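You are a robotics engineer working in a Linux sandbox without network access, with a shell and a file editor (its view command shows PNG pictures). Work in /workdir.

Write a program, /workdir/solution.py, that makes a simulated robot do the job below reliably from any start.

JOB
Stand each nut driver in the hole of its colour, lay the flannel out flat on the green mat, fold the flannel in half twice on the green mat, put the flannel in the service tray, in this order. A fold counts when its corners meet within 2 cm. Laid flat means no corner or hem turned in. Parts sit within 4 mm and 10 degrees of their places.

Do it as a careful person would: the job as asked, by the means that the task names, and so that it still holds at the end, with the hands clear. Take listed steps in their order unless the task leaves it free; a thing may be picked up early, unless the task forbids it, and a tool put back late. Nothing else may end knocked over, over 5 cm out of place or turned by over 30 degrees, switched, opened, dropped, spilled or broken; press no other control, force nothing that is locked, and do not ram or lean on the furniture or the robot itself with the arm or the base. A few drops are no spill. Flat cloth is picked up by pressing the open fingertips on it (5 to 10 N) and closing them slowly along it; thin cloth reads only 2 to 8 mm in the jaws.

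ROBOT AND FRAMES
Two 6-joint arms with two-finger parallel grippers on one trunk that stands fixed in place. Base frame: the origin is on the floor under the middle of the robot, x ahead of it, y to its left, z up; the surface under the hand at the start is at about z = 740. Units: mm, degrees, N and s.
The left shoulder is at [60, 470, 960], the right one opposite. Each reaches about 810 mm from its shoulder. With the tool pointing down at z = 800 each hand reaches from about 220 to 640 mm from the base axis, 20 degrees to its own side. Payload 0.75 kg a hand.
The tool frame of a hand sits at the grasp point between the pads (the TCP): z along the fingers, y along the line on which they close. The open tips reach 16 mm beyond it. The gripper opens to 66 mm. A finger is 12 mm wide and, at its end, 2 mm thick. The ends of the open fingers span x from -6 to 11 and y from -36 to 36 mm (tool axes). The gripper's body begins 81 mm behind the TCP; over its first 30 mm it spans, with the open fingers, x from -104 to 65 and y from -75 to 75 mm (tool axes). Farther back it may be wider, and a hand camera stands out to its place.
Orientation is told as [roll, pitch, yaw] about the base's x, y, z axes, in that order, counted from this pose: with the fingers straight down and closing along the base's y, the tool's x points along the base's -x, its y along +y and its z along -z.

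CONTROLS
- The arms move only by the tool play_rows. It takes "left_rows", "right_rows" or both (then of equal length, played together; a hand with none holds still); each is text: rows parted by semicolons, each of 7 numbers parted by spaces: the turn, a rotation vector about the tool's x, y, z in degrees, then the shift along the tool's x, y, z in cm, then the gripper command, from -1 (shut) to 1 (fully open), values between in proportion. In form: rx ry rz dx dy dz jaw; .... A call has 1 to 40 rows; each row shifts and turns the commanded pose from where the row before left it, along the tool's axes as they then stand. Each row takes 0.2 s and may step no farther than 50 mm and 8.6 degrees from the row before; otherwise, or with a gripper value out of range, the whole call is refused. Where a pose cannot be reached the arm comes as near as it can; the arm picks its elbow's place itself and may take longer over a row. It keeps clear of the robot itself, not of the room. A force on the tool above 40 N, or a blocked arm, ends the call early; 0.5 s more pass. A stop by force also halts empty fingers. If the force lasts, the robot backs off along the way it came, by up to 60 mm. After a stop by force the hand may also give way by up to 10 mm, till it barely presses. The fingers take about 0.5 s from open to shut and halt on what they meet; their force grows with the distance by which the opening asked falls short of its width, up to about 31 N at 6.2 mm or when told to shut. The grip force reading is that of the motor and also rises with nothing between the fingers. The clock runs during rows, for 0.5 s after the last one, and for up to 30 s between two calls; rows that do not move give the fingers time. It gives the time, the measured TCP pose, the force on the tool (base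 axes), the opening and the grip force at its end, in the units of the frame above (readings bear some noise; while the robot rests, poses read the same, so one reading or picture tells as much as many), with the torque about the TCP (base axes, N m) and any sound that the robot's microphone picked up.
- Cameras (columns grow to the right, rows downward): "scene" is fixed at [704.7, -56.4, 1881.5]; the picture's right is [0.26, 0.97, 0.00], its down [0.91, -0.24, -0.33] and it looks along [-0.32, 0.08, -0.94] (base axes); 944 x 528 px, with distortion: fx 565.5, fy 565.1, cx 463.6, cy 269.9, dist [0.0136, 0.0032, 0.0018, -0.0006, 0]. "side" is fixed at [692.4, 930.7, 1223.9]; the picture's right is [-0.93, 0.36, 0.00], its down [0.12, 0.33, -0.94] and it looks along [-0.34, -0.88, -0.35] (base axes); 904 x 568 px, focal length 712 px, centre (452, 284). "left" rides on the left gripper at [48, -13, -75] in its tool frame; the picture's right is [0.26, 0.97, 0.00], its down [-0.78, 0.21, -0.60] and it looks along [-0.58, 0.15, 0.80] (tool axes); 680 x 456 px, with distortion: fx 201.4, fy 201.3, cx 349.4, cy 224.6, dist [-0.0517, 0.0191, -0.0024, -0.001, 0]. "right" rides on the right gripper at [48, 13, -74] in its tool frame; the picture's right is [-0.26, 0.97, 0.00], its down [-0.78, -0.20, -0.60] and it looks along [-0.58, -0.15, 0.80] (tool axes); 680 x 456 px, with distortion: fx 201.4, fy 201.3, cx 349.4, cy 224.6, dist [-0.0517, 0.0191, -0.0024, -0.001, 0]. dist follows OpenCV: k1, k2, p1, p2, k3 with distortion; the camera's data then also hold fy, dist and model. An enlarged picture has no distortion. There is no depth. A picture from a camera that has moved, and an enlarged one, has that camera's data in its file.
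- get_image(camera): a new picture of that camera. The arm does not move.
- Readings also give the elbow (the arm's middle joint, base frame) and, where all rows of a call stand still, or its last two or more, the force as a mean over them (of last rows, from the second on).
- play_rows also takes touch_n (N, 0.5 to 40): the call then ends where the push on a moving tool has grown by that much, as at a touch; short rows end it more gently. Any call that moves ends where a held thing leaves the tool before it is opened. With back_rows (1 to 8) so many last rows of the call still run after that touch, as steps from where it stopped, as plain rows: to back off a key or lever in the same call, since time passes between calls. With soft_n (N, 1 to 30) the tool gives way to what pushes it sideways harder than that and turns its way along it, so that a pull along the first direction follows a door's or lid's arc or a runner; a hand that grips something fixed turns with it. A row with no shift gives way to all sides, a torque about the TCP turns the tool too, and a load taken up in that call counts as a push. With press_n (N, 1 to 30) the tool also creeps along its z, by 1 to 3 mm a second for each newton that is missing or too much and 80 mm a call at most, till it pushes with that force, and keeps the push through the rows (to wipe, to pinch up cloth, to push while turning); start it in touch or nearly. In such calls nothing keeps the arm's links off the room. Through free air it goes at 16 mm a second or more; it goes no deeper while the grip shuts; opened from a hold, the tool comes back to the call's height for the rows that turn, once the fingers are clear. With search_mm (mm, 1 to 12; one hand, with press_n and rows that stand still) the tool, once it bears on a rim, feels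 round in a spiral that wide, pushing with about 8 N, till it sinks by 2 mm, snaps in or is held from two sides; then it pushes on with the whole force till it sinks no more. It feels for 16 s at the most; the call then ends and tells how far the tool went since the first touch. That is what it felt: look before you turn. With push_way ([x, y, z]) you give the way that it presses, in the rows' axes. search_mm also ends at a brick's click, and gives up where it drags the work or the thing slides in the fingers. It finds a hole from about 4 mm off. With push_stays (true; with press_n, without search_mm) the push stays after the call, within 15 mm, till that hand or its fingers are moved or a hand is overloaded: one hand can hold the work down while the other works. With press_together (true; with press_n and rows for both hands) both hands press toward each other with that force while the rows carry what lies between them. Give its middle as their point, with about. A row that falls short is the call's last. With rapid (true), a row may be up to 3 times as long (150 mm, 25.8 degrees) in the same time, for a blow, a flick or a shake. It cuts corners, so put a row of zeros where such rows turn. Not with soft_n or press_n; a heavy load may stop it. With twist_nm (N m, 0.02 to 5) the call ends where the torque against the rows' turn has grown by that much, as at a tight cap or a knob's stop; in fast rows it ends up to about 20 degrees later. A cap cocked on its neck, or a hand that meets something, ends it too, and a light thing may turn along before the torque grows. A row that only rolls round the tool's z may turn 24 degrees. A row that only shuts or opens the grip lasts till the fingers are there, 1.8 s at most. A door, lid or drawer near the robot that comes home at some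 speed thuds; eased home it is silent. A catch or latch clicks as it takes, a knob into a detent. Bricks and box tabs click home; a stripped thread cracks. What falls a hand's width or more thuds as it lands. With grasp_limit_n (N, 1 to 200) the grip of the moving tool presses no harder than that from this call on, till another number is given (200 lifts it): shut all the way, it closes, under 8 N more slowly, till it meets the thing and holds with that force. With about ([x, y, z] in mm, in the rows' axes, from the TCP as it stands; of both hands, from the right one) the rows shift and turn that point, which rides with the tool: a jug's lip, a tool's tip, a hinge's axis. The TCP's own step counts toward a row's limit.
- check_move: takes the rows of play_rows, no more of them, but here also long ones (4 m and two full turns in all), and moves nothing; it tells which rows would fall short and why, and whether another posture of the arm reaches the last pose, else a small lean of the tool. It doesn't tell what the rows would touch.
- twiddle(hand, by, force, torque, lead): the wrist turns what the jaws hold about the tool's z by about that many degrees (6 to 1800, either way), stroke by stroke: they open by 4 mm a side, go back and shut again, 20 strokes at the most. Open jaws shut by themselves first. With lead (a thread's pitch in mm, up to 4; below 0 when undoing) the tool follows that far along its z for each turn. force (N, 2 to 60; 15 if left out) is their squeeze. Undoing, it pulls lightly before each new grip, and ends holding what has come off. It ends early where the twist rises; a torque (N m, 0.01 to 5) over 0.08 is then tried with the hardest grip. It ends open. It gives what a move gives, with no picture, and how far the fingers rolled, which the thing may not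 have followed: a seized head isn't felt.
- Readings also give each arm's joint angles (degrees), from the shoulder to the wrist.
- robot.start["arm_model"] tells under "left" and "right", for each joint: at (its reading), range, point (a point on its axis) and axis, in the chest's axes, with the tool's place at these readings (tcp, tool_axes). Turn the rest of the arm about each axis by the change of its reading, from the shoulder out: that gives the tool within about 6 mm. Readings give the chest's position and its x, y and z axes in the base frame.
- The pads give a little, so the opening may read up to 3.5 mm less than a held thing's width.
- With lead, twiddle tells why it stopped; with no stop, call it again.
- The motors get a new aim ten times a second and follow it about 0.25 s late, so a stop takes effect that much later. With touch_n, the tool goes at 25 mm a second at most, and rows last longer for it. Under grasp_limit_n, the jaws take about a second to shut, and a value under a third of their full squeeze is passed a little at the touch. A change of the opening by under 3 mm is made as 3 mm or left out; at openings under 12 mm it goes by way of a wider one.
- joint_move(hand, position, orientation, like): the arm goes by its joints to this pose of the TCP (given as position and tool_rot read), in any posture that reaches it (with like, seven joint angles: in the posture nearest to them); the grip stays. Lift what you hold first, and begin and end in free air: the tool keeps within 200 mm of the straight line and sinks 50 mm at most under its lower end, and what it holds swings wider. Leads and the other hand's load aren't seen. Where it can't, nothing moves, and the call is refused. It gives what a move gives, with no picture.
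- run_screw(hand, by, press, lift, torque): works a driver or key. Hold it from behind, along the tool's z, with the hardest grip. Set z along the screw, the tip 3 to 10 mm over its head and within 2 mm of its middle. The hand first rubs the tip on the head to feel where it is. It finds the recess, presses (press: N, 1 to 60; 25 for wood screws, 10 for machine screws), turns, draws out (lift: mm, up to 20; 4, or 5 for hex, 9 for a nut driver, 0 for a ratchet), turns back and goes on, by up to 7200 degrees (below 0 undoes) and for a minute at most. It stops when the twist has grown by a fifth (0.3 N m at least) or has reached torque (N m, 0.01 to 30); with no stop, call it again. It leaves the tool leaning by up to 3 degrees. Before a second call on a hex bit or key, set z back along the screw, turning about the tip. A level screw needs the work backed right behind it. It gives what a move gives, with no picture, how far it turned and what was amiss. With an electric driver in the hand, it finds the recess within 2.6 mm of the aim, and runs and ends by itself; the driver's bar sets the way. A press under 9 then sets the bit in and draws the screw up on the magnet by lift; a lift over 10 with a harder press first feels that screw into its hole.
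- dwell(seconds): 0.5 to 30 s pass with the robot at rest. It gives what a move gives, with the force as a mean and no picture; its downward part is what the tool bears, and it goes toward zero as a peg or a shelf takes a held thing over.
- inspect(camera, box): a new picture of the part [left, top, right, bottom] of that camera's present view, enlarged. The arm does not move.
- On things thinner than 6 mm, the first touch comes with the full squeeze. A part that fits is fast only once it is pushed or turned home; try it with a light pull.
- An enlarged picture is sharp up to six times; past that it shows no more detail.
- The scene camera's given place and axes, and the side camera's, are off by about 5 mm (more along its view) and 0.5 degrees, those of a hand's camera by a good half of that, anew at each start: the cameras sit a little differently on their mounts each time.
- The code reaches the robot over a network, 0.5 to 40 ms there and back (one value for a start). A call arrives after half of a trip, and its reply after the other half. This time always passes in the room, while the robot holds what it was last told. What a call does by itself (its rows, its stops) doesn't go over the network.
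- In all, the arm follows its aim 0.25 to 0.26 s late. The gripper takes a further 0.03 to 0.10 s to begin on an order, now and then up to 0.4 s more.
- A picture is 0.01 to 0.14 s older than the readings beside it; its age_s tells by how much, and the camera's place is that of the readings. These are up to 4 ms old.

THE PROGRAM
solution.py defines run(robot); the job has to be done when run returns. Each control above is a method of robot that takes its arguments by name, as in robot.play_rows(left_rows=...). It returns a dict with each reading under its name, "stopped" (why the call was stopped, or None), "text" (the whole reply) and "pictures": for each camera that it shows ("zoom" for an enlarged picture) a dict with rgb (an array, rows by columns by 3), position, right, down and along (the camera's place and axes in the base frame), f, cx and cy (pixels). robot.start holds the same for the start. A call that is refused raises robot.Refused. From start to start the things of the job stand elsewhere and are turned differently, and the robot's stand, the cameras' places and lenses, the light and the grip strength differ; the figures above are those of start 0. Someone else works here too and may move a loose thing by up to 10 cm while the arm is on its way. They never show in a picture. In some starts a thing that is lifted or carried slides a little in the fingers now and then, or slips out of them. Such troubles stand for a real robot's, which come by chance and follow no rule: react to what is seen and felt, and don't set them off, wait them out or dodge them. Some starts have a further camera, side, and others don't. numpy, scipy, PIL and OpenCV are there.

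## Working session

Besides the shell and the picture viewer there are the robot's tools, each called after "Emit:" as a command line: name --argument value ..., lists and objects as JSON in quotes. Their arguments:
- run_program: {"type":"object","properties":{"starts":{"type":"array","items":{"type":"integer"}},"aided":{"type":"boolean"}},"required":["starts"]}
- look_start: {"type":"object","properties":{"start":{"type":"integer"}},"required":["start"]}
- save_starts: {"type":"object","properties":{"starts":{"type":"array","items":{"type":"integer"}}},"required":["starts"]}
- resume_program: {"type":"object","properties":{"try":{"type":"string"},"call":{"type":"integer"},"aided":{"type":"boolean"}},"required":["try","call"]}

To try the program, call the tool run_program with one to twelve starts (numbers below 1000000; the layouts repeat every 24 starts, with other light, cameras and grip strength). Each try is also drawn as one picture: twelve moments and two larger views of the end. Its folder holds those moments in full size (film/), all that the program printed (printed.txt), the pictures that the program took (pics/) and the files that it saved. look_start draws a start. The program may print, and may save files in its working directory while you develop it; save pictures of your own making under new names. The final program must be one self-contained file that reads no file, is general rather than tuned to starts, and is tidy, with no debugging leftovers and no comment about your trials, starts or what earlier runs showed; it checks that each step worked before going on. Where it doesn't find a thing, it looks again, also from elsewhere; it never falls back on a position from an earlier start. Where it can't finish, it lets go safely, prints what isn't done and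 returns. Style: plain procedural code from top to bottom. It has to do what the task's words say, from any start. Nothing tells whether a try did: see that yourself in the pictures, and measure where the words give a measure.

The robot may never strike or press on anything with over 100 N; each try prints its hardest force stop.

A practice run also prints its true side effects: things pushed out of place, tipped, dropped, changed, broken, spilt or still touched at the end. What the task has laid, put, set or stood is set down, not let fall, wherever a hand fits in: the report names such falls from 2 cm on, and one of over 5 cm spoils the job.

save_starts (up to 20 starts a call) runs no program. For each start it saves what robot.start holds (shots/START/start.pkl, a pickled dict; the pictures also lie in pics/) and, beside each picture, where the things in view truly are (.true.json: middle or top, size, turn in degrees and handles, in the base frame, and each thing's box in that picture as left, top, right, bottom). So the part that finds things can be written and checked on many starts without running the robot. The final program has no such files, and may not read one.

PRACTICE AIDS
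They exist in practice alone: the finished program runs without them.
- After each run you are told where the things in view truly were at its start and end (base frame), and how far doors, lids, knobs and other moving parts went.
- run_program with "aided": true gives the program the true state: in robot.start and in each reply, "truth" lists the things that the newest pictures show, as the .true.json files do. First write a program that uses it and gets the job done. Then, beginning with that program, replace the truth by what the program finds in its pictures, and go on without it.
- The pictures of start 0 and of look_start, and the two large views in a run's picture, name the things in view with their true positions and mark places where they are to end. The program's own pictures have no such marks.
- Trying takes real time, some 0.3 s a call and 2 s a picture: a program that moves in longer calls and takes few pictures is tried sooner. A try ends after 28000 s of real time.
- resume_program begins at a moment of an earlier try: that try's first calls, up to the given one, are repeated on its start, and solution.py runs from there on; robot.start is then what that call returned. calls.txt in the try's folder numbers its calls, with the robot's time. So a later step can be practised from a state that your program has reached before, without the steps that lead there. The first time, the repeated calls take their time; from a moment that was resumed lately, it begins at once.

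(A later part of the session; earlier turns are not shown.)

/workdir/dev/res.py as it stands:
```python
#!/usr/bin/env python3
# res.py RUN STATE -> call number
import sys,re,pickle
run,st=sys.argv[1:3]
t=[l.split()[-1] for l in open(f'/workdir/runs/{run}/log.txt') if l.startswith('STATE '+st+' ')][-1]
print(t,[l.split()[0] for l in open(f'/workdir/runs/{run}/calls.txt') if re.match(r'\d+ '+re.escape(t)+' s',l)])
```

```bash
cd /workdir; cat src/k_spreading.py src/y_dev.py; tail -60 solution.py
```

```text
# ---------------------------------------------------------------- spreading the flannel
# Hung from a corner, the flannel has a stretch of its far hem level, next to the far end of a long edge.
# Stretched between these two, it hangs flat, with the other long edge free.

HANGING_Z = 1390.0
HANG = SHORT_SIDE - 24  # from the fingertips down to the free edge, held by a long edge
FLAP = 21.0  # how far a held edge lies beyond the fingertips when it is put down


def take_corner(cloth):
    """With the right hand, pinch the flannel where it looks most like a true corner."""
    failed = []
    for _ in range(5):
        plans = []
        for corner in cloth.corners + [SimpleNamespace(place=cloth.middle, likeness=-0.5)]:
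            plan = plan_pinch("right", cloth, corner.place, failed)
            if plan:
                plans.append((corner.likeness + length(corner.place - cloth.middle) / 800 - plan.cost / 100, plan))
        if not plans:
            break
        log("take worth %.2f cost %.0f" % (max(w for w, _ in plans), max(plans, key=lambda rated: rated[0])[1].cost))  # DEV
        plan = max(plans, key=lambda rated: rated[0])[1]
        if pinch(plan, cloth, 75.0 if cloth.share < 0.35 else 35.0):
            return
        let_go(["right"])
        cloth, failed = look_at_cloth(), failed + [plan.yaw]
    raise Mishap("the right hand could not pinch the flannel")


def hanging_spot():
    """A spot well inside the mat over which both hands can work."""
    local = np.stack(np.mgrid[-110:1:10, -110:201:10], -1).reshape(-1, 2)
    spots = from_frame(S.mat, local)
    return spots[np.argmin(distance_from("right", spots) + 3 * (distance_from("left", spots) - 720).clip(0)
                           + 2 * (330 - spots[:, 0]).clip(0) + (local - [-20, 0]) ** 2 @ [0.01, 0.004])]


def pointing(hand, place, lean, twist):
    """The posture at a place with the fingers leaning away from the shoulder, or None."""
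    options = postures(hand, place, tool_axes(bearing(hand, place), lean) @ about_z(-twist), TIP, 1)
    return next((q for q in options if abs(q[3]) < 90 and q[2] > 28), None)


def roll_to(hand, angle):
    """Turn the wrist's last joint, and let the flannel come to rest."""
    q = np.r_[S.goal[hand][:5], angle]
    carry({hand: list(np.linspace(S.goal[hand], q, int(abs(angle - S.goal[hand][5]) / 8) + 2)) + [q] * 4})


def sight_hem(stands, steepest):
    """Look from both stands of the left hand for the best spot on a level hem; None unless it is seen twice."""
    top, cameras, found = now_at("right")[0], [take_picture("left")], None
    facing = bearing("left", top)
    for _ in range(4):
        stands.reverse()
        follow({"left": line("left", S.goal["left"], *tool_pose("left", stands[0], TIP), step=20) + [stands[0]]})
        cameras.append(take_picture("left"))
        spots = [spot for spot in hem_spots(sorted(cameras[-2:], key=lambda camera: camera["position"][2]), top, facing)
                 if spot.slope < steepest and abs(spot.slant) < 35 and spot.contrast > 0.4 and 285 < spot.depth < 395]
        before, found = found, min(spots, key=lambda spot: spot.depth + spot.slope + 0.2 * abs(spot.slant), default=None)
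        if found is None:
            return None
        log("hem", found.place, "depth %.0f slope %.0f slant %.0f contrast %.1f" % (found.depth, found.slope, found.slant, found.contrast))  # DEV
        if before and min(length(spot.place - before.place) for spot in spots) < 5:
            return found
    return None


def grip_hem(spot):
    """From below, get the left hand's fingers round a hanging hem and shut them; returns whether they hold it."""
    forward = at_height(direction(bearing("left", spot.place)), 0)
    options = (pointing("left", spot.place + 8 * (forward + UP), lean, 90) for lean in range(135, 109, -5))
    q = next((q for q in options if q is not None), None)
    if q is None:
        return False
    place, axes = tool_pose("left", q, TIP)
    before = line("left", q, place - 65 * axes[:, 2])[-1]
    follow({"left": swing("left", S.goal["left"], before)}, 44.0)
    settle(["left"], 2.0)
    move("left", place, axes, step=14)
    set_opening(["left"], 0.0, 3)
    move("left", place - 45 * forward, step=14)
    log("HELD hem", holds_cloth("left"), width("left"), "lean %.0f" % np.degrees(np.arccos(-axes[2, 2]))); snap(); take_picture("left")  # DEV
    return holds_cloth("left")


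def catch_hem():
    """Hang the flannel from the right hand and turn it till the left hand can take its level hem."""
    spot = hanging_spot()
    top, facing = at_height(spot, HANGING_Z), bearing("left", spot)
    roll = 160.0 * np.sign(S.goal["right"][5])
    glide([{"right": above_mat(aimed_at("right")[0], 200)}, {"right": top}], {"right": bearing("right", spot) - 0.9 * roll})
    stands = [pointing("left", at_height(spot - 200 * direction(facing), HANGING_Z - depth), 97, 0) for depth in (400, 350)]
    travel("left", stands[0], FULLY_OPEN, 930)
    settle(["left"], 4.0)
    for turn, share in enumerate(np.r_[1:-1.1:-0.25, -0.6:1.1:0.4]):
        roll_to("right", share * roll)
        hem = sight_hem(stands, 12 if turn < 9 else 22)
        if hem and grip_hem(hem):
            return True
        if hem:
            move("left", aimed_at("left")[0] - at_height(50 * direction(facing), 30), opening=FULLY_OPEN)
            follow({"left": swing("left", S.goal["left"], stands[0])})
    snap()  # DEV
    return False


def trail_out():
    """Draw the flannel that hangs from the right hand along the mat, so that its lowest corner lies bare."""
    park(["left"], mat_corners(10))
    start, end = from_frame(S.mat, [[-20, 130], [-40, -170]])
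    start = end + unit(start - end) * min(300, 300 - (distance_from("right", start) - 640))
    glide([{"right": above_mat(start, 500)}, {"right": above_mat(0.8 * start + 0.2 * end, 420)}, {"right": above_mat(end, 130)}])
    let_go(["right"])


def farthest_left(height, side):
    """How far along the mat the left hand can carry the flannel at a height."""
    xs = np.arange(-200.0, 241.0, 4.0)
    reached = distance_from("left", from_frame(S.mat, np.c_[xs, np.full(len(xs), side)])) < reach_at("left", height)
    return xs[reached].max(initial=xs[0])


def home_corner():
    """Where on the mat the flannel's near left corner is to lie: the nearer the left shoulder, the farther the mat is."""
    far = distance_from("left", S.mat)
    return np.array([max(np.interp(far, [700, 860], [-168, -186]), 250 - S.mat[0]), np.interp(far, [720, 860], [196, 222])])


def lay_away(span, side, height=HANG + 14):
    """Lay the flannel that hangs roughly by a long edge down away from the robot, so that its free edge lies nearest."""
    start = max(230 - S.mat[0], -205)
    while farthest_left(110, side) < start + 225:
        side += 5
    run = min(290.0, farthest_left(110, side) - start)
    station = lambda x, height: abreast(from_frame(S.mat, [start + x, side]), span, height)
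    glide([station(10, height + 40), station(0, height)])
    set_opening(HANDS, 0.0, 4)
    glide([station(200, height - 100)], step=36)
    glide([station(run, 110)], step=18)
    let_go(HANDS)


def open_up(cloth):
    """Get a long edge of the flannel to lie on the near side of the mat."""
    take_corner(cloth)
    if not catch_hem():
        return trail_out()
    end = abreast(from_frame(S.mat, [-100, home_corner()[1] - 35]), 290, 390)
    halfway = {hand: (aimed_at(hand)[0] + end[hand]) / 2 for hand in HANDS}
    halfway["right"] += 60 * unit(halfway["right"] - halfway["left"])
    glide([halfway, end])
    span = stretch() - 6
    lay_away(span, home_corner()[1] - 18 + min(span - 382, 0), HANG - 11)


def plan_hem_grip(hand, grip):
    plans = (plan_sweep(hand, grip.place, grip.inward, tilt) for tilt in (4.5, 1.0))
    return to_frame(S.mat, grip.place)[0] > 9 - MAT_HALF[0] and next(filter(None, plans), None)


def within_reach(cloth):
    """Slide the ends of the near side to where the hands can take them; returns how the flannel then lies."""
    for _ in range(4):
        grips = near_grips(cloth)
        if not grips:
            break
        hand = next((hand for hand in HANDS if not plan_hem_grip(hand, grips[hand])), None)
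        if hand is None:
            return cloth
        place = to_frame(S.mat, grips[hand].place)
        goal = [max(280 - S.mat[0], -175), home_corner()[1] - grips[hand].beyond if hand == "left" else place[1]]
        inward = unit(cloth.middle - grips[hand].place)
        slide(cloth, grips[hand].place + np.arange(40, 200, 5)[:, None] * inward, from_frame(S.mat, goal) - grips[hand].place)
        cloth = look_at_cloth()
    raise Mishap("the near side of the flannel is out of reach")


def take_hem(hand, cloth):
    """Take one end of the near side; returns where it was taken, and the hand's yaw against it."""
    for _ in range(4):
        cloth = cloth or look_at_cloth([hand])
        grip = near_grips(cloth).get(hand)
        plan = grip and plan_hem_grip(hand, grip)
        if not plan:
            break
        if sweep(plan, cloth):
            move(hand, aimed_at(hand)[0] - at_height(15 * direction(grip.inward), 0), step=8)
            return grip, plan.yaw - grip.inward
        cloth = None
    raise Mishap("the %s hand could not take the hem" % hand)


def lift_edge(cloth, x, height):
    """Take the near side by its ends and stretch it in the air along the mat; returns the span, and where the left hand is."""
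    grip, left_yaw = take_hem("left", within_reach(cloth))
    right_yaw = take_hem("right", None)[1]
    side = home_corner()[1] - grip.beyond
    hang_up(from_frame(S.mat, [x, side]), height, {"left": S.mat[2] + left_yaw, "right": S.mat[2] + right_yaw})
    return stretch(), side


def fling(reach):
    """Rock the hanging flannel, and lower it just as its free edge swings this far out."""
    ahead = at_height(direction(S.mat[2]), 0)
    course = [-share * reach * ahead - drop * UP for share, drop in FLING]
    carry({hand: [line(hand, S.goal[hand], aimed_at(hand)[0] + shift)[-1] for shift in course] for hand in HANDS})


FLING = ((0, 0), (0, 0), (0, 0), (0.25, 0), (0.5, 0), (0.25, 0), (0, 0), (0, 30), (0.05, 70))


def lay_out(span, side):
    """Lay the flannel that hangs by a long edge flat toward the robot. Where the left arm is too short, it is swung out."""
    near = home_corner()[0] + FLAP
    station = lambda x, height: abreast(from_frame(S.mat, [x, side]), span, height)
    wanted = near + HANG + 25
    far = min(wanted, farthest_left(HANG + 10, side))
    glide([station(far, HANG + 30)])
    if wanted - far > 45:
        fling(wanted - far)
    else:
        glide([station(far - 5, HANG + 12), station(far - 45, HANG - 20)], step=18)
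    snap()  # DEV
    glide([station(near + 55, 58)], step=18)
    snap()  # DEV
    lay_edge(station(near, 0), S.mat[2] + 180)


def spread_flannel():
    """Get the flannel flat on the mat, a long edge toward the robot; returns how it lies."""
    layings = []
    for _ in range(30):
        cloth = look_at_cloth()
        save_state("round%d" % S.count)  # DEV
        if lies_flat(cloth):
            return cloth
        if S.last["t"] > getattr(S, "limit", 1e9): break  # DEV
        try:
            grips = near_grips(cloth)
            log("GRIPS", [(g.place, int(g.inward), int(g.beyond)) for g in grips.values()], grips and side_is_straight(cloth, grips))  # DEV
            if len(layings) < 6 and grips and side_is_straight(cloth, grips):
                # A hem that is turned under comes out only when it hangs free, so the edges take turns.
                whole = length(grips["left"].place - grips["right"].place) > LONG_SIDE - 55
                layings.append(lay_out if whole and layings[-1:] != [lay_out] else lay_away)
                log("DO", layings[-1].__name__)  # DEV
                layings[-1](*lift_edge(cloth, -90, HANG + 50))
            else:
                layings = []
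                log("DO open_up")  # DEV
                open_up(cloth)
        except Mishap as mishap:
            log("MISHAP", mishap)  # DEV
            put_down()
    raise Trouble("the flannel could not be laid flat")
#DEVFILE
np.set_printoptions(precision=1, suppress=True, linewidth=250)
T0 = time.time(); S.debug = None; S.size = 0
def log(*a):
    with open("log.txt", "a") as f: print(*a, file=f)
def report(hands, n, options, stopped):
    r = S.last
    log("[%4.0f %6.1f] n%d" % (time.time() - T0, r["t"], n), {k: v for k, v in options.items() if k != "push_way"} or "",
        *["| %s %s e%s q%s F%s w%.1f g%.0f" % (h[0], now_at(h)[0], now_at(h)[0] - aimed_at(h)[0], S.reading[h].round().astype(int), np.round(r[h + "_ft_force"]).astype(int), width(h), r[h + "_grasp_force"]) for h in hands], stopped or "")
    if stopped or "search_mm" in options: log("      TEXT", " ".join(l for l in r["text"].split("\n") if not l.startswith(("left_", "right_", "chest", "t:")))[:500])
def save_state(name):
    pickle.dump({k: v for k, v in vars(S).items() if k not in ("robot",)}, open(name + ".pkl", "wb"))
    log("STATE", name, "t", S.last["t"])
def load_state(robot, path):
    S.grip = {}; vars(S).update(pickle.load(open(path, "rb"))); S.robot = robot
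def keep(name, obj): pickle.dump(obj, open(name + ".pkl", "wb"))
def show(name, rgb): cv2.imwrite(name + ".jpg", np.clip(rgb, 0, 255).astype(np.uint8)[..., ::-1])


def record(name, camera):
    S.count = getattr(S, "count", 0) + 1
    c = dict(camera); c["rgb"] = cv2.imencode(".jpg", camera["rgb"][..., ::-1], [cv2.IMWRITE_JPEG_QUALITY, 96])[1]
    keep("c%03d_%s" % (S.count, name), dict(camera=c, truth=getattr(S, "truth", None), tray=S.tray, mat=getattr(S, "mat", None), holes=S.holes,
         tool={h: now_at(h, TCP) for h in HANDS}, held=getattr(S, "held", None), t=S.last["t"]))
    log("   pic c%03d_%s" % (S.count, name))




def describe(cloth):
    t = [o for o in (S.truth or []) if o["name"] == "flannel" and "own_corners" in o]
    if t: log("TRUTH", np.array(t[0]["own_corners"]).astype(int).tolist(), {k: v for k, v in t[0].items() if k in ("lies_open", "top_z", "foot_top_z", "folds")})
    if cloth is None: return log("no cloth")
    log("cloth share %.2f" % cloth.share, [(*c.place.round().astype(int).tolist(), int(c.angle), round(float(c.likeness), 2)) for c in cloth.corners])
    im = cloth.view.copy(); cell = lambda p: tuple(int(round(v)) for v in ((np.asarray(p)[:2] - cloth.origin) / CLOTH_CELL)[::-1])
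    for p in cloth.outline[::2]: cv2.circle(im, cell(p), 0, (255, 0, 255), -1)
    for c in cloth.corners:
        cv2.circle(im, cell(c.place), 4, (255, 255, 255), 1)
        if c.likeness > 0.3: cv2.line(im, cell(c.place), cell(c.place + 40 * c.likeness * direction(c.long)), (0, 255, 255), 2)
    for k, p in enumerate(t[0]["own_corners"] if t else []): cv2.putText(im, str(k), tuple(np.add(cell(p), (-4, 4)).tolist()), 0, 0.45, (0, 0, 255), 2)
    show("v%03d" % S.count, im)
def snap(name="side"):
    try: r = S.robot.get_image(camera=name)
    except Exception as e: name = "scene"; r = S.robot.get_image(camera=name)
    show("s%03d_%.0f_%s" % (S.count, S.last["t"], name), r["pictures"][name]["rgb"])
    t = [o for o in (r.get("truth") or []) if o["name"] == "flannel" and "own_corners" in o]
    if t and 0: log("HANG", (max(now_at(h)[0][2] for h in HANDS if S.opening[h] == 0) - np.array(t[0]["own_corners"])[:, 2]).astype(int) if min(S.opening.values()) == 0 else "")
def true_corners():
    return np.array([o for o in S.truth if o["name"] == "flannel" and "own_corners" in o][0]["own_corners"], float)
def take_over(robot, path):
    load_state(robot, path); note(robot.start); S.goal = dict(S.reading)
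    for h in HANDS:
        S.command[h] = read_pose(robot.start, h); S.opening[h] = 0.0 if width(h) < 12 else FULLY_OPEN; S.adrift[h] = True; S.lead[h] = np.zeros(6); anchor(h)
def variant(first):
    import os
    k = max(int(n[:3]) for n in os.listdir('/workdir/runs') if n[:3].isdigit()); log("VARIANT", os.getcwd(), k, k - first)
    return k - first
def tell(tag):
    take_close_up("scene", mat_corners(70)); c = true_corners(); d = c[:, None] - c
    log("TRUTH", tag, c.astype(int).tolist(), "3d %.0f xy %.0f" % (length(d).max(), length(d[..., :2]).max()), [o["top_z"] for o in S.truth if o["name"] == "flannel"])
def zsnap(points):
    r = S.robot.get_image(camera="side")["pictures"]["side"]; p = project(r, points); c = p.mean(0); h = np.abs(p - c).max()
    z = S.robot.inspect(camera="side", box=[int(c[0] - h), int(c[1] - h * .6), int(c[0] + h), int(c[1] + h * .6)])
    show("h%03d_%.0f" % (S.count, S.last["t"]), z["pictures"]["zoom"]["rgb"])
def truth_now():
    S.truth = S.robot.get_image(camera="scene")["truth"]; return true_corners()
def lay_test(variants):
    span = S.span; x0 = max(230 - S.mat[0], -200); st = lambda x, h: abreast(from_frame(S.mat, [x0 + x, 190 + span - 382]), span, h)
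    c = truth_now(); free = np.argsort(c[:, 2])[:2]; free = free[np.argsort(-c[free, 1])]
    for name, course, opts in variants:
        glide([st(100, 370)]); glide([st(0, 340), st(*course[0])]); set_opening(HANDS, 0.0, 8)
        hang = (truth_now()[free] - [S.mat[0] + x0, 0, 740])[:, [0, 2]].ravel().astype(int)
        paths = {hand: [] for hand in HANDS}
        for x, h in course[1:]:
            for hand in HANDS: paths[hand].append(solve_near(hand, st(x, h)[hand], aimed_at(hand)[1], (paths[hand] or [S.goal[hand]])[-1]))
        stop = follow(paths, **opts)
        glide([st(290, 110)], step=18); a = truth_now()[free]; describe(cloth_on_table())
        log("LAID", name, stop or "", hang, "->", (a[:, 0] - S.mat[0] - x0).astype(int))
    return st, free
def ridge_test(spot, opening, press, rows, tilt=0.0, limit=None, lift=45):
    hand = "right"; plan = low_pose(hand, [spot], 0.0, 90.0, tilt)
    travel(hand, line(hand, plan.posture, above_mat(spot, 35))[-1], opening, 800); settle([hand], 2.0)
    move(hand, above_mat(spot, 3), plan.axes, step=7); before = truth_now()
    follow({hand: [S.goal[hand]] * (rows + 4)}, np.r_[opening, opening, np.linspace(opening, 0, rows + 1), 0], press_n=press, push_way=list(plan.axes.T @ -UP))
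    w = width(hand); mid = truth_now()
    move(hand, aimed_at(hand)[0] + 25 * UP, step=8); anchor(hand); move(hand, above_mat(spot, lift), step=10)
    log("RIDGE", opening, press, rows, "w", w, width(hand), "shift y on closing", (mid - before)[:, 1], "lifted", (truth_now() - before)[:, 1]); zsnap(square_round(spot, 110, 770))
def tent_test(course, tilt=30, height=22, press=7.0):
    hand = "right"; strip = look_at_cloth(); corners = four_corners(strip); spot = corners.mean(0); way = heading(corners[[0, 3]].mean(0) - corners[[1, 2]].mean(0))
    c = truth_now(); log("TRUTH", c.astype(int).tolist(), "centre err", spot[1] - c[:, 1].mean(), "way", way)
    plan = low_pose(hand, [spot], way - 90)
    hover(plan, strip, 66.0, 15.0); move(hand, above_mat(spot, 3), plan.axes, step=7)
    close_on_cloth(plan, [S.goal[hand]] * 8, np.linspace(66, 0, 9))
    glide([{hand: above_mat(spot, 200)}], step=16); log("UP", (truth_now() - now_at(hand)[0]).astype(int).tolist()); zsnap(square_round(spot, 130, 840))
    st = lambda y, h: {hand: above_mat(from_frame(S.mat, [-52, y]), h)}
    glide([st(*course[0])], {hand: S.mat[2]}); set_opening([hand], 0.0, 3); log("AT", (truth_now() - now_at(hand)[0]).astype(int).tolist())
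    for y, h in course[1:]:
        glide([st(y, h)], {hand: S.mat[2]}, step=20); log("AT", (truth_now() - at_height(now_at(hand)[0], 740)).astype(int).tolist()); zsnap(square_round(now_at(hand)[0] - [0, 60, 0], 130, 790))
    end = from_frame(S.mat, [-52, course[-1][0] + 30]); way = S.mat[2] + 90
    lead_end(hand, end, way, height, tilt); zsnap(square_round(now_at(hand)[0] - [0, 60, 0], 130, 790))
    lead_end(hand, end + 28 * direction(way), way, height + 8, tilt - 10, 64.0); draw_off({hand: 60 * UP}, 15)
    look_at_cloth(); tell("fold2"); zsnap(square_round(end - [0, 60], 130, 760))
def tipsnap(hands=HANDS, half=45):
    for hand in hands:
        p, a = now_at(hand); cam = take_close_up(hand, p + np.array([[0, -half, -half], [0, half, -half], [0, half, half * .6], [0, -half, half * .6]]) @ a.T); show("h%03d_%s" % (S.count, hand), cam["rgb"])
    c = truth_now(); log("TIPS", *[(c[np.argmin(length(c - now_at(h)[0] + [0, 0, -3]))] - now_at(h)[0]).astype(int) for h in hands], [width(h) for h in hands])
    r = S.robot.get_image(camera="side")["pictures"]["side"]; p = project(r, points); c = p.mean(0); h = np.abs(p - c).max()
    z = S.robot.inspect(camera="side", box=[int(c[0] - h), int(c[1] - h * .6), int(c[0] + h), int(c[1] + h * .6)])
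    show("h%03d_%.0f" % (S.count, S.last["t"]), z["pictures"]["zoom"]["rgb"])
def truth_now():
    S.truth = S.robot.get_image(camera="scene")["truth"]; return true_corners()
def lay_test(variants):
    span = S.span; x0 = max(230 - S.mat[0], -200); st = lambda x, h: abreast(from_frame(S.mat, [x0 + x, 190 + span - 382]), span, h)
    c = truth_now(); free = np.argsort(c[:, 2])[:2]; free = free[np.argsort(-c[free, 1])]
    for name, course, opts in variants:
        glide([st(100, 370)]); glide([st(0, 340), st(*course[0])]); set_opening(HANDS, 0.0, 8)
        hang = (truth_now()[free] - [S.mat[0] + x0, 0, 740])[:, [0, 2]].ravel().astype(int)
        paths = {hand: [] for hand in HANDS}
        for x, h in course[1:]:
            for hand in HANDS: paths[hand].append(solve_near(hand, st(x, h)[hand], aimed_at(hand)[1], (paths[hand] or [S.goal[hand]])[-1]))
        stop = follow(paths, **opts)
        glide([st(290, 110)], step=18); a = truth_now()[free]; describe(cloth_on_table())
        log("LAID", name, stop or "", hang, "->", (a[:, 0] - S.mat[0] - x0).astype(int))
    return st, free
def ridge_test(spot, opening, press, rows, tilt=0.0, limit=None, lift=45):
    hand = "right"; plan = low_pose(hand, [spot], 0.0, 90.0, tilt)
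    travel(hand, line(hand, plan.posture, above_mat(spot, 35))[-1], opening, 800); settle([hand], 2.0)
    move(hand, above_mat(spot, 3), plan.axes, step=7); before = truth_now()
    follow({hand: [S.goal[hand]] * (rows + 4)}, np.r_[opening, opening, np.linspace(opening, 0, rows + 1), 0], press_n=press, push_way=list(plan.axes.T @ -UP))
    w = width(hand); mid = truth_now()
    move(hand, aimed_at(hand)[0] + 25 * UP, step=8); anchor(hand); move(hand, above_mat(spot, lift), step=10)
    log("RIDGE", opening, press, rows, "w", w, width(hand), "shift y on closing", (mid - before)[:, 1], "lifted", (truth_now() - before)[:, 1]); zsnap(square_round(spot, 110, 770))
def tent_test(course, tilt=30, height=22, press=7.0):
    hand = "right"; strip = look_at_cloth(); corners = four_corners(strip); spot = corners.mean(0); way = heading(corners[[0, 3]].mean(0) - corners[[1, 2]].mean(0))
    c = truth_now(); log("TRUTH", c.astype(int).tolist(), "centre err", spot[1] - c[:, 1].mean(), "way", way)
    plan = low_pose(hand, [spot], way - 90)
    hover(plan, strip, 66.0, 15.0); move(hand, above_mat(spot, 3), plan.axes, step=7)
    close_on_cloth(plan, [S.goal[hand]] * 8, np.linspace(66, 0, 9))
    glide([{hand: above_mat(spot, 200)}], step=16); log("UP", (truth_now() - now_at(hand)[0]).astype(int).tolist()); zsnap(square_round(spot, 130, 840))
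    st = lambda y, h: {hand: above_mat(from_frame(S.mat, [-52, y]), h)}
    glide([st(*course[0])], {hand: S.mat[2]}); set_opening([hand], 0.0, 3); log("AT", (truth_now() - now_at(hand)[0]).astype(int).tolist())
    for y, h in course[1:]:
        glide([st(y, h)], {hand: S.mat[2]}, step=20); log("AT", (truth_now() - at_height(now_at(hand)[0], 740)).astype(int).tolist()); zsnap(square_round(now_at(hand)[0] - [0, 60, 0], 130, 790))
    end = from_frame(S.mat, [-52, course[-1][0] + 30]); way = S.mat[2] + 90
    lead_end(hand, end, way, height, tilt); zsnap(square_round(now_at(hand)[0] - [0, 60, 0], 130, 790))
    lead_end(hand, end + 28 * direction(way), way, height + 8, tilt - 10, 64.0); draw_off({hand: 60 * UP}, 15)
    look_at_cloth(); tell("fold2"); zsnap(square_round(end - [0, 60], 130, 760))
def tipsnap(hands=HANDS, half=45):
    for hand in hands:
        p, a = now_at(hand); cam = take_close_up(hand, p + np.array([[0, -half, -half], [0, half, -half], [0, half, half * .6], [0, -half, half * .6]]) @ a.T); show("h%03d_%s" % (S.count, hand), cam["rgb"])
    c = truth_now(); log("TIPS", *[(c[np.argmin(length(c - now_at(h)[0] + [0, 0, -3]))] - now_at(h)[0]).astype(int) for h in hands], [width(h) for h in hands])
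def run(robot):
    load_state(robot, '/workdir/runs/058_start1/before.pkl'); note(robot.start); S.limit = 1e9
    try:
        
        corners = np.array([[472.5, 5.], [496., -384.]]); way = heading(corners[1] - corners[0]); span = span_of(aimed_at)
        left = corners.mean(0) - span / 2 * direction(way) - FLAP * direction(way + 90)
        describe(cloth_on_table()); ends = abreast(left, span, 14, way)
        for hand in HANDS: ends[hand] = (ends[hand], next(filter(None, (low_pose(hand, [ends[hand][:2]], yaw_of(hand) + wrap(way - yaw_of(hand), 180), way + 270, t, 754) for t in range(20, -41, -5)))).axes)
        carry({hand: line(hand, S.goal[hand], *ends[hand], count=6) for hand in HANDS}); tipsnap(half=60); describe(cloth_on_table())
        for w in (20, 64):
            set_opening(HANDS, w); tipsnap(half=60)
        draw_off({hand: 25 * UP for hand in HANDS}, 10); tipsnap(half=60); draw_off({hand: 45 * UP for hand in HANDS}, 10); look_at_cloth()
        
    except Exception as e:
        import traceback; log(traceback.format_exc()); print('EXC', repr(e)[:100])
```

Emit:
resume_program --try "runs/058_start1" --call 230 --aided true

```text
start 1: the program ran to its end; ended at 364 s after 22 calls; force stops 0; side effects: none; picture: runs/059_start1/film.png
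truly, at the start (base frame, mm): service tray middle [463.0, 232.0, 769.0], turned -90.0 degrees; red nut driver middle [444.0, 163.0, 756.0], turned -90.0 degrees; orange nut driver middle [443.0, 347.0, 756.0], turned -90.0 degrees; yellow nut driver middle [443.0, 117.0, 756.0], turned -90.0 degrees; green nut driver middle [443.0, 255.0, 756.0], turned -90.0 degrees; blue nut driver middle [444.0, 301.0, 756.0], turned -90.0 degrees; black nut driver middle [443.0, 209.0, 756.0], turned -90.0 degrees; flannel middle [410.0, -200.0, 761.0], its own corners [[486.0, -192.0, 750.0], [431.0, -313.0, 745.0], [331.0, -288.0, 741.0], [440.0, -108.0, 741.0]], 19% lying open; green mat top [490.0, -178.0, 740.0], turned -90.0 degrees; service tray top [442.0, 232.0, 746.0], turned -90.0 degrees
truly, at the end (base frame, mm): service tray middle [463.0, 232.0, 769.0], turned -90.0 degrees; red nut driver middle [444.0, 163.0, 756.0], turned -90.0 degrees; orange nut driver middle [443.0, 347.0, 756.0], turned -90.0 degrees; yellow nut driver middle [443.0, 117.0, 756.0], turned -90.0 degrees; green nut driver middle [443.0, 255.0, 756.0], turned -90.0 degrees; blue nut driver middle [444.0, 301.0, 756.0], turned -90.0 degrees; black nut driver middle [443.0, 209.0, 756.0], turned -90.0 degrees; flannel middle [412.0, -198.0, 742.0], its own corners [[513.0, -385.0, 744.0], [468.0, 4.0, 741.0], [474.0, 6.0, 746.0], [502.0, -384.0, 758.0]], 51% lying open; green mat top [490.0, -178.0, 740.0], turned -90.0 degrees; service tray top [442.0, 232.0, 746.0], turned -90.0 degrees; folded blue work t-shirt middle [514.0, 571.0, 769.0], turned -89.0 degrees; folded blue work t-shirt middle [531.0, 576.0, 749.0], turned -91.0 degrees
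```

```bash
cd /workdir; grep -a "^TIPS\|TRUTH\|Error" runs/059_start1/log.txt | cut -c1-250; ls runs/059_start1; cat dev/pick.py; cat runs/059_start1/log.txt | cut -c1-330 | head -50
```

```text
TRUTH [[495, -385, 747], [469, 5, 741], [409, 7, 805], [433, -392, 790]] {'top_z': 806.0, 'lies_open': 0.51}
TIPS [1 7 8] [ 0 -6 -1] [1.5, 2.8]
TRUTH [[505, -387, 747], [467, 5, 741], [452, 11, 764], [475, -389, 751]] {'top_z': 770.0, 'lies_open': 0.5}
TIPS [13 -8 16] [ 0  8 17] [19.5, 19.7]
TIPS [ 19   1 -13] [27  2  3] [64.5, 62.9]
TIPS [ 25  -2 -22] [ 27   3 -15] [64.5, 64.1]
TRUTH [[513, -385, 744], [468, 4, 741], [474, 6, 746], [502, -384, 758]] {'top_z': 758.0, 'lies_open': 0.51}
c056_scenez.pkl
c057_leftz.pkl
c058_rightz.pkl
c059_scenez.pkl
c060_leftz.pkl
c061_rightz.pkl
c062_leftz.pkl
c063_rightz.pkl
c064_leftz.pkl
c065_rightz.pkl
c066_scenez.pkl
calls.txt
film
film.png
h057_left.jpg
h058_right.jpg
h060_left.jpg
h061_right.jpg
h062_left.jpg
h063_right.jpg
h064_left.jpg
h065_right.jpg
log.txt
pics
printed.txt
solution.py
v056.jpg
v059.jpg
v066.jpg
# pick.py cols w RUN_start:lo-hi ... : all saved pictures with counts in these ranges
exec(open('/workdir/dev/lib.py').read())
cols,w=int(sys.argv[1]),int(sys.argv[2]); ims=[]; box=eval(os.environ.get('BOX','None'))
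for a in sys.argv[3:]:
    r,rng=a.split(':'); lo,hi=map(int,rng.split('-')); d='/workdir/runs/%s_start%s/'%tuple(r.split('_'))
    fs=sorted([f for p in os.environ.get('PATS','s*_*.jpg v*.jpg h*.jpg').split() for f in glob.glob(d+p) if lo<=int(os.path.basename(f)[1:4])<=hi],key=lambda f:(int(os.path.basename(f)[1:4]),os.path.basename(f)[0]!='v',f))
    for f in fs:
        i=cv2.imread(f)[...,::-1]; n=os.path.basename(f)
        i=i[65:-65,65:-50] if n[0]=='v' else i if n[0]=='h' else i[box[1]:box[3],box[0]:box[2]] if box else i[:450,180:700]
        ims.append((i,r[4:]+' '+n[:8]))
montage([i for i,_ in ims],cols,w,labels=[l for _,l in ims])
   pic c056_scenez
TRUTH [[495, -385, 747], [469, 5, 741], [409, 7, 805], [433, -392, 790]] {'top_z': 806.0, 'lies_open': 0.51}
cloth share 0.41 [(326, -380, 85, 0.38), (371, -373, 99, 0.4), (397, -370, 104, 0.4), (496, -383, 91, 0.82), (470, 7, 93, 0.86), (366, -14, 105, 0.32), (342, -15, 101, 0.42), (306, -7, 86, 0.4)]
[  68  348.1] n6  | l [450.6   3.3 755. ] e[-0.8 -3.1  1. ] q[-42  66  37 -25  73  50] F[-12  10   3] w1.5 g20 | r [ 474.5 -382.9  752.3] e[-0.7  5.1 -1.7] q[ 12  45  82   0  73 -88] F[-9 -1  3] w2.8 g6 
   pic c057_leftz
   pic c058_rightz
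TIPS [1 7 8] [ 0 -6 -1] [1.5, 2.8]
   pic c059_scenez
TRUTH [[505, -387, 747], [467, 5, 741], [452, 11, 764], [475, -389, 751]] {'top_z': 770.0, 'lies_open': 0.5}
cloth share 0.45 [(342, -400, 97, 0.71), (440, -386, 138, 0.5), (482, -357, 110, 0.24), (500, -272, 97, 0.3), (476, -39, 100, 0.3), (430, 5, 91, 1.0), (308, -2, 94, 1.0)]
[  79  350.6] n2  | l [448.6   2.3 754.4] e[-2.8 -4.1  0.4] q[-42  67  37 -26  73  51] F[-4  2  1] w19.5 g0 | r [ 475.7 -386.6  752. ] e[ 0.5  1.3 -2. ] q[ 12  45  81   0  73 -89] F[-5 -1  2] w19.7 g0 
   pic c060_leftz
   pic c061_rightz
TIPS [13 -8 16] [ 0  8 17] [19.5, 19.7]
[  85  352.0] n2  | l [448.4   2.6 754.2] e[-3.  -3.8  0.2] q[-42  67  38 -26  73  51] F[-2  2  0] w64.5 g0 | r [ 475.2 -386.9  754. ] e[0. 1. 0.] q[ 12  45  81   0  73 -89] F[-5 -1  6] w62.9 g0 
   pic c062_leftz
   pic c063_rightz
TIPS [ 19   1 -13] [27  2  3] [64.5, 62.9]
[  90  353.3] n3  | l [448.1   8.7 768.4] e[ -3.2   2.2 -10.6] q[-42  65  37 -25  76  49] F[ 0  0 -5] w64.5 g0 | r [ 474.3 -387.5  773.4] e[-0.9  0.4 -5.6] q[ 12  43  81   0  76 -89] F[-1  0 -4] w64.1 g0 
   pic c064_leftz
   pic c065_rightz
TIPS [ 25  -2 -22] [ 27   3 -15] [64.5, 64.1]
[  94  355.0] n5  | l [449.4   7.8 812.9] e[ -2.    1.4 -11.1] q[-42  63  34 -24  81  46] F[ 0  0 -5] w64.5 g0 | r [ 474.3 -387.6  819.2] e[-0.9  0.4 -4.8] q[ 12  38  80   0  82 -88] F[-2  1 -4] w64.1 g0 
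[  97  359.5] n20  | l [249.5 469.6 991.2] e[-0.5 -0.4  1.2] q[ -1 -31 129   0  82   1] F[ 5 -1  4] w64.5 g0 
[ 100  363.7] n18  | r [ 249.5 -469.8  991.8] e[-0.5  0.2  1.8] q[  1 -31 129  -2  81  -5] F[4 1 3] w64.1 g0 
   pic c066_scenez
TRUTH [[513, -385, 744], [468, 4, 741], [474, 6, 746], [502, -384, 758]] {'top_z': 758.0, 'lies_open': 0.51}
cloth share 0.51 [(348, -401, 99, 0.81), (515, -381, 95, 0.72), (475, 8, 101, 1.0), (307, -2, 94, 1.0)]
```

```bash
cd /workdir; python3 dev/pick.py 4 440 059_1:56-66
```

```text
(no output)
```

View /workdir/dev/v.jpg

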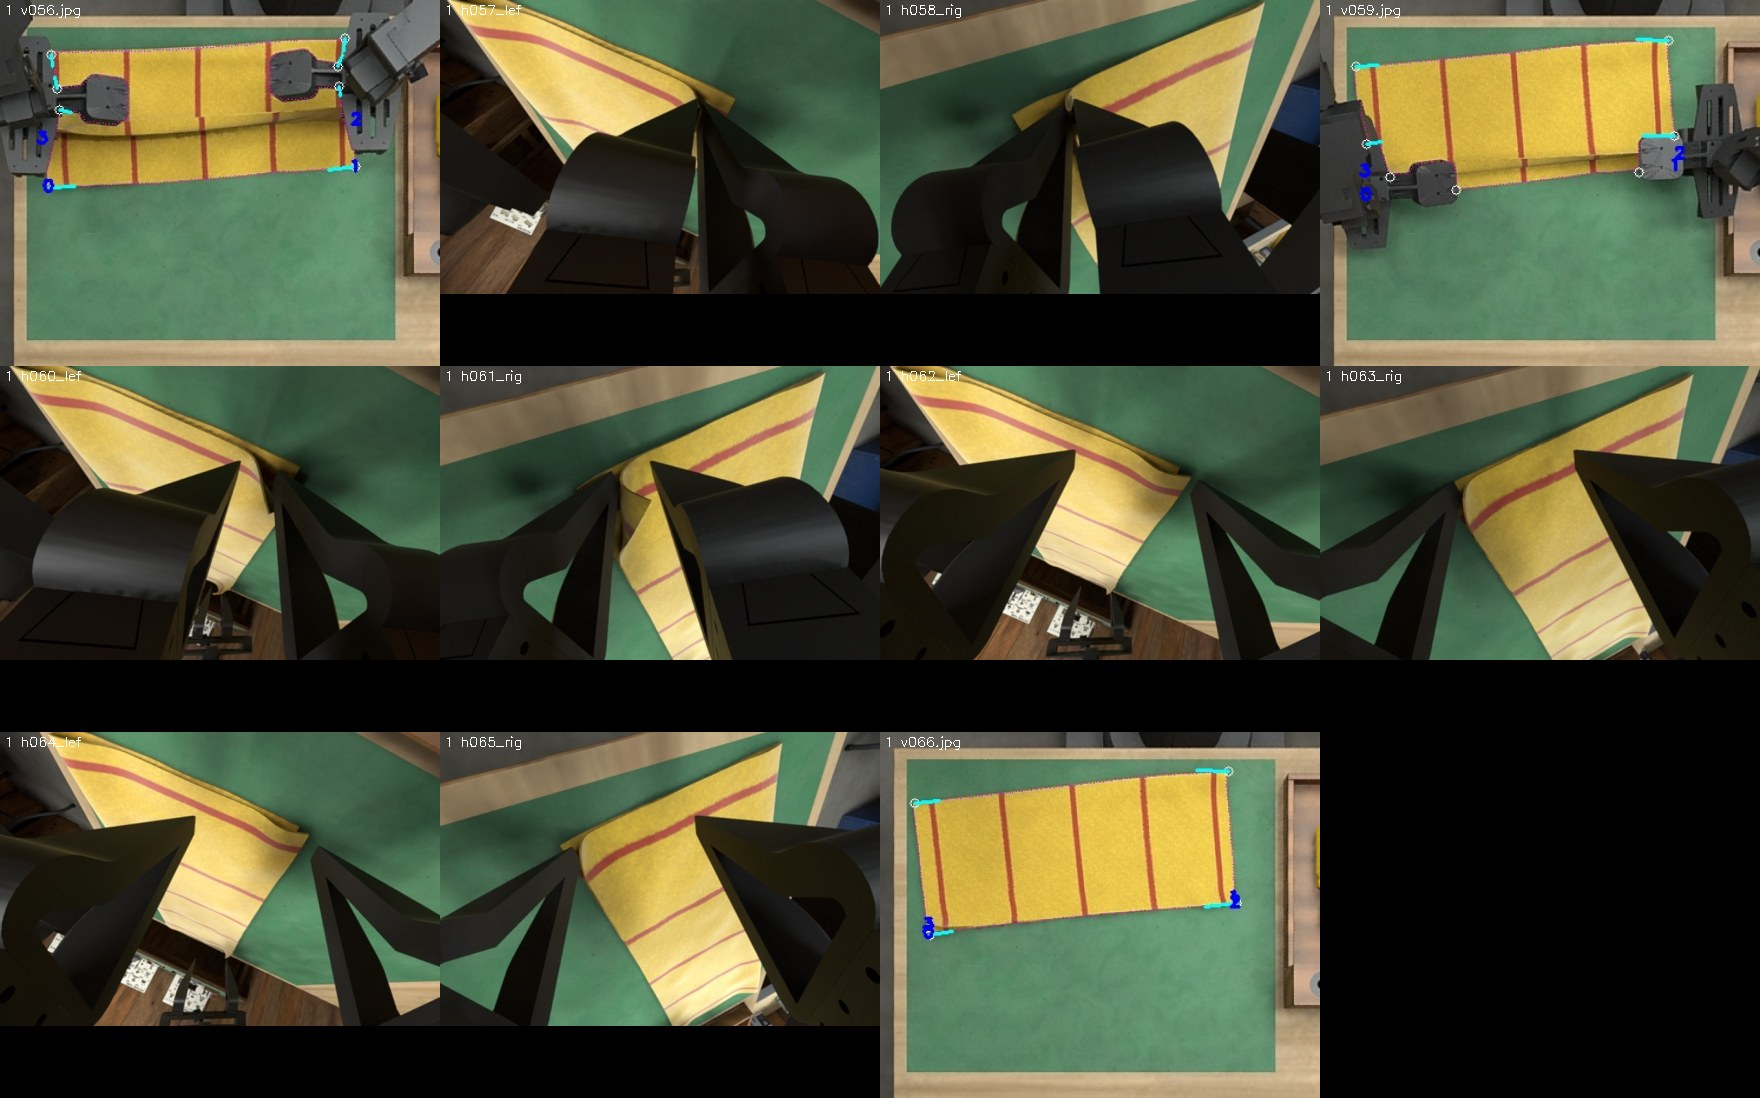

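```bash
cd /workdir; cat dev/mk.sh; cat dev/build.py; cat dev/lib.py
```

```text
#!/bin/bash
# mk.sh RUN STATE 'python body' : build a resume main
cd /workdir; python3 dev/res.py $1 $2
{ echo "def run(robot):"; echo "    load_state(robot, '/workdir/runs/$1/$2.pkl'); note(robot.start); S.limit = 1e9"; echo "    try:"; echo "$3" | sed 's/^/        /'; echo "    except Exception as e:"; echo "        import traceback; log(traceback.format_exc()); print('EXC', repr(e)[:100])"; } > dev/m_tmp.py
python3 dev/build.py dev/m_tmp.py
import glob,sys,re
# build.py [main.py] -> dev build ; build.py final -> final build
final=len(sys.argv)>1 and sys.argv[1]=='final'
main='/workdir/src/z_run.py' if final or len(sys.argv)<2 else sys.argv[1]
out=''
for f in sorted(glob.glob('/workdir/src/[a-y]_*.py'))+[main]:
    t=open(f).read()
    if final:
        if t.startswith('#DEVFILE'): continue
        t=''.join(l for l in t.splitlines(True) if not l.rstrip().endswith('# DEV'))
    out+=t
out=out.rstrip()+'\n'
compile(out,'solution.py','exec'); open('/workdir/solution.py','w').write(out); print(len(out.splitlines()),'lines')
import glob, json, sys
import os; os.path.exists("/workdir/dev/v.jpg") and os.remove("/workdir/dev/v.jpg")
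for f in sorted(glob.glob('/workdir/src/[a-y]_*.py')): exec(compile(open(f).read(), f, 'exec'))
np.set_printoptions(precision=1, suppress=True, linewidth=200)
def read_pose0(r,h): return np.array(r[h+'_position'],float), Rotation.from_euler('xyz',r[h+'_tool_rot'],degrees=True).as_matrix()@FINGERS_DOWN
def blank(st):
    S.offset={h:np.zeros(6) for h in HANDS}; S.mount={n:np.zeros(6) for n in HANDS+('scene',)}
    S.scene_place=st['pictures']['scene']['position']; S.tray=None; S.work_centre=np.array([450.,0]); S.holes={}
    S.lens_place={}
    for h in HANDS:
        p,R=read_pose0(st,h); S.lens_place[h]=R.T@(st['pictures'][h]['position']-p)
def truth_of(s):
    tj=json.load(open(f'/workdir/shots/{s}/pics/000_scene.true.json'))['things']
    T=np.array([o for o in tj if o['name']=='service tray' and 'centre' in o][0]['centre']); return T,np.array([T[0]+27,T[1]-410,740.])
def blank(st):
    class R: start=st
    begin(R)

def load_pic(f):
    d=pickle.load(open(f,'rb')); d['camera']['rgb']=np.ascontiguousarray(cv2.imdecode(d['camera']['rgb'],1)[...,::-1])
    S.tray=d['tray']; S.mat=d['mat']; S.holes=d['holes']; return SimpleNamespace(**d)
def montage(ims,cols,w,out='/workdir/dev/v.jpg',labels=None):
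    ims=[cv2.resize(np.clip(i,0,255).astype(np.uint8)[...,::-1].copy(),(w,int(i.shape[0]*w/i.shape[1])),interpolation=cv2.INTER_AREA) for i in ims]
    for i,l in zip(ims,labels or []): cv2.putText(i,str(l),(4,14),0,.45,(255,255,255),1)
    h=max(i.shape[0] for i in ims); ims=[np.vstack([i,np.zeros((h-i.shape[0],w,3),np.uint8)]) for i in ims]
    while len(ims)%cols: ims.append(np.zeros((h,w,3),np.uint8))
    cv2.imwrite(out,np.vstack([np.hstack(ims[i:i+cols]) for i in range(0,len(ims),cols)]),[cv2.IMWRITE_JPEG_QUALITY,88])
```

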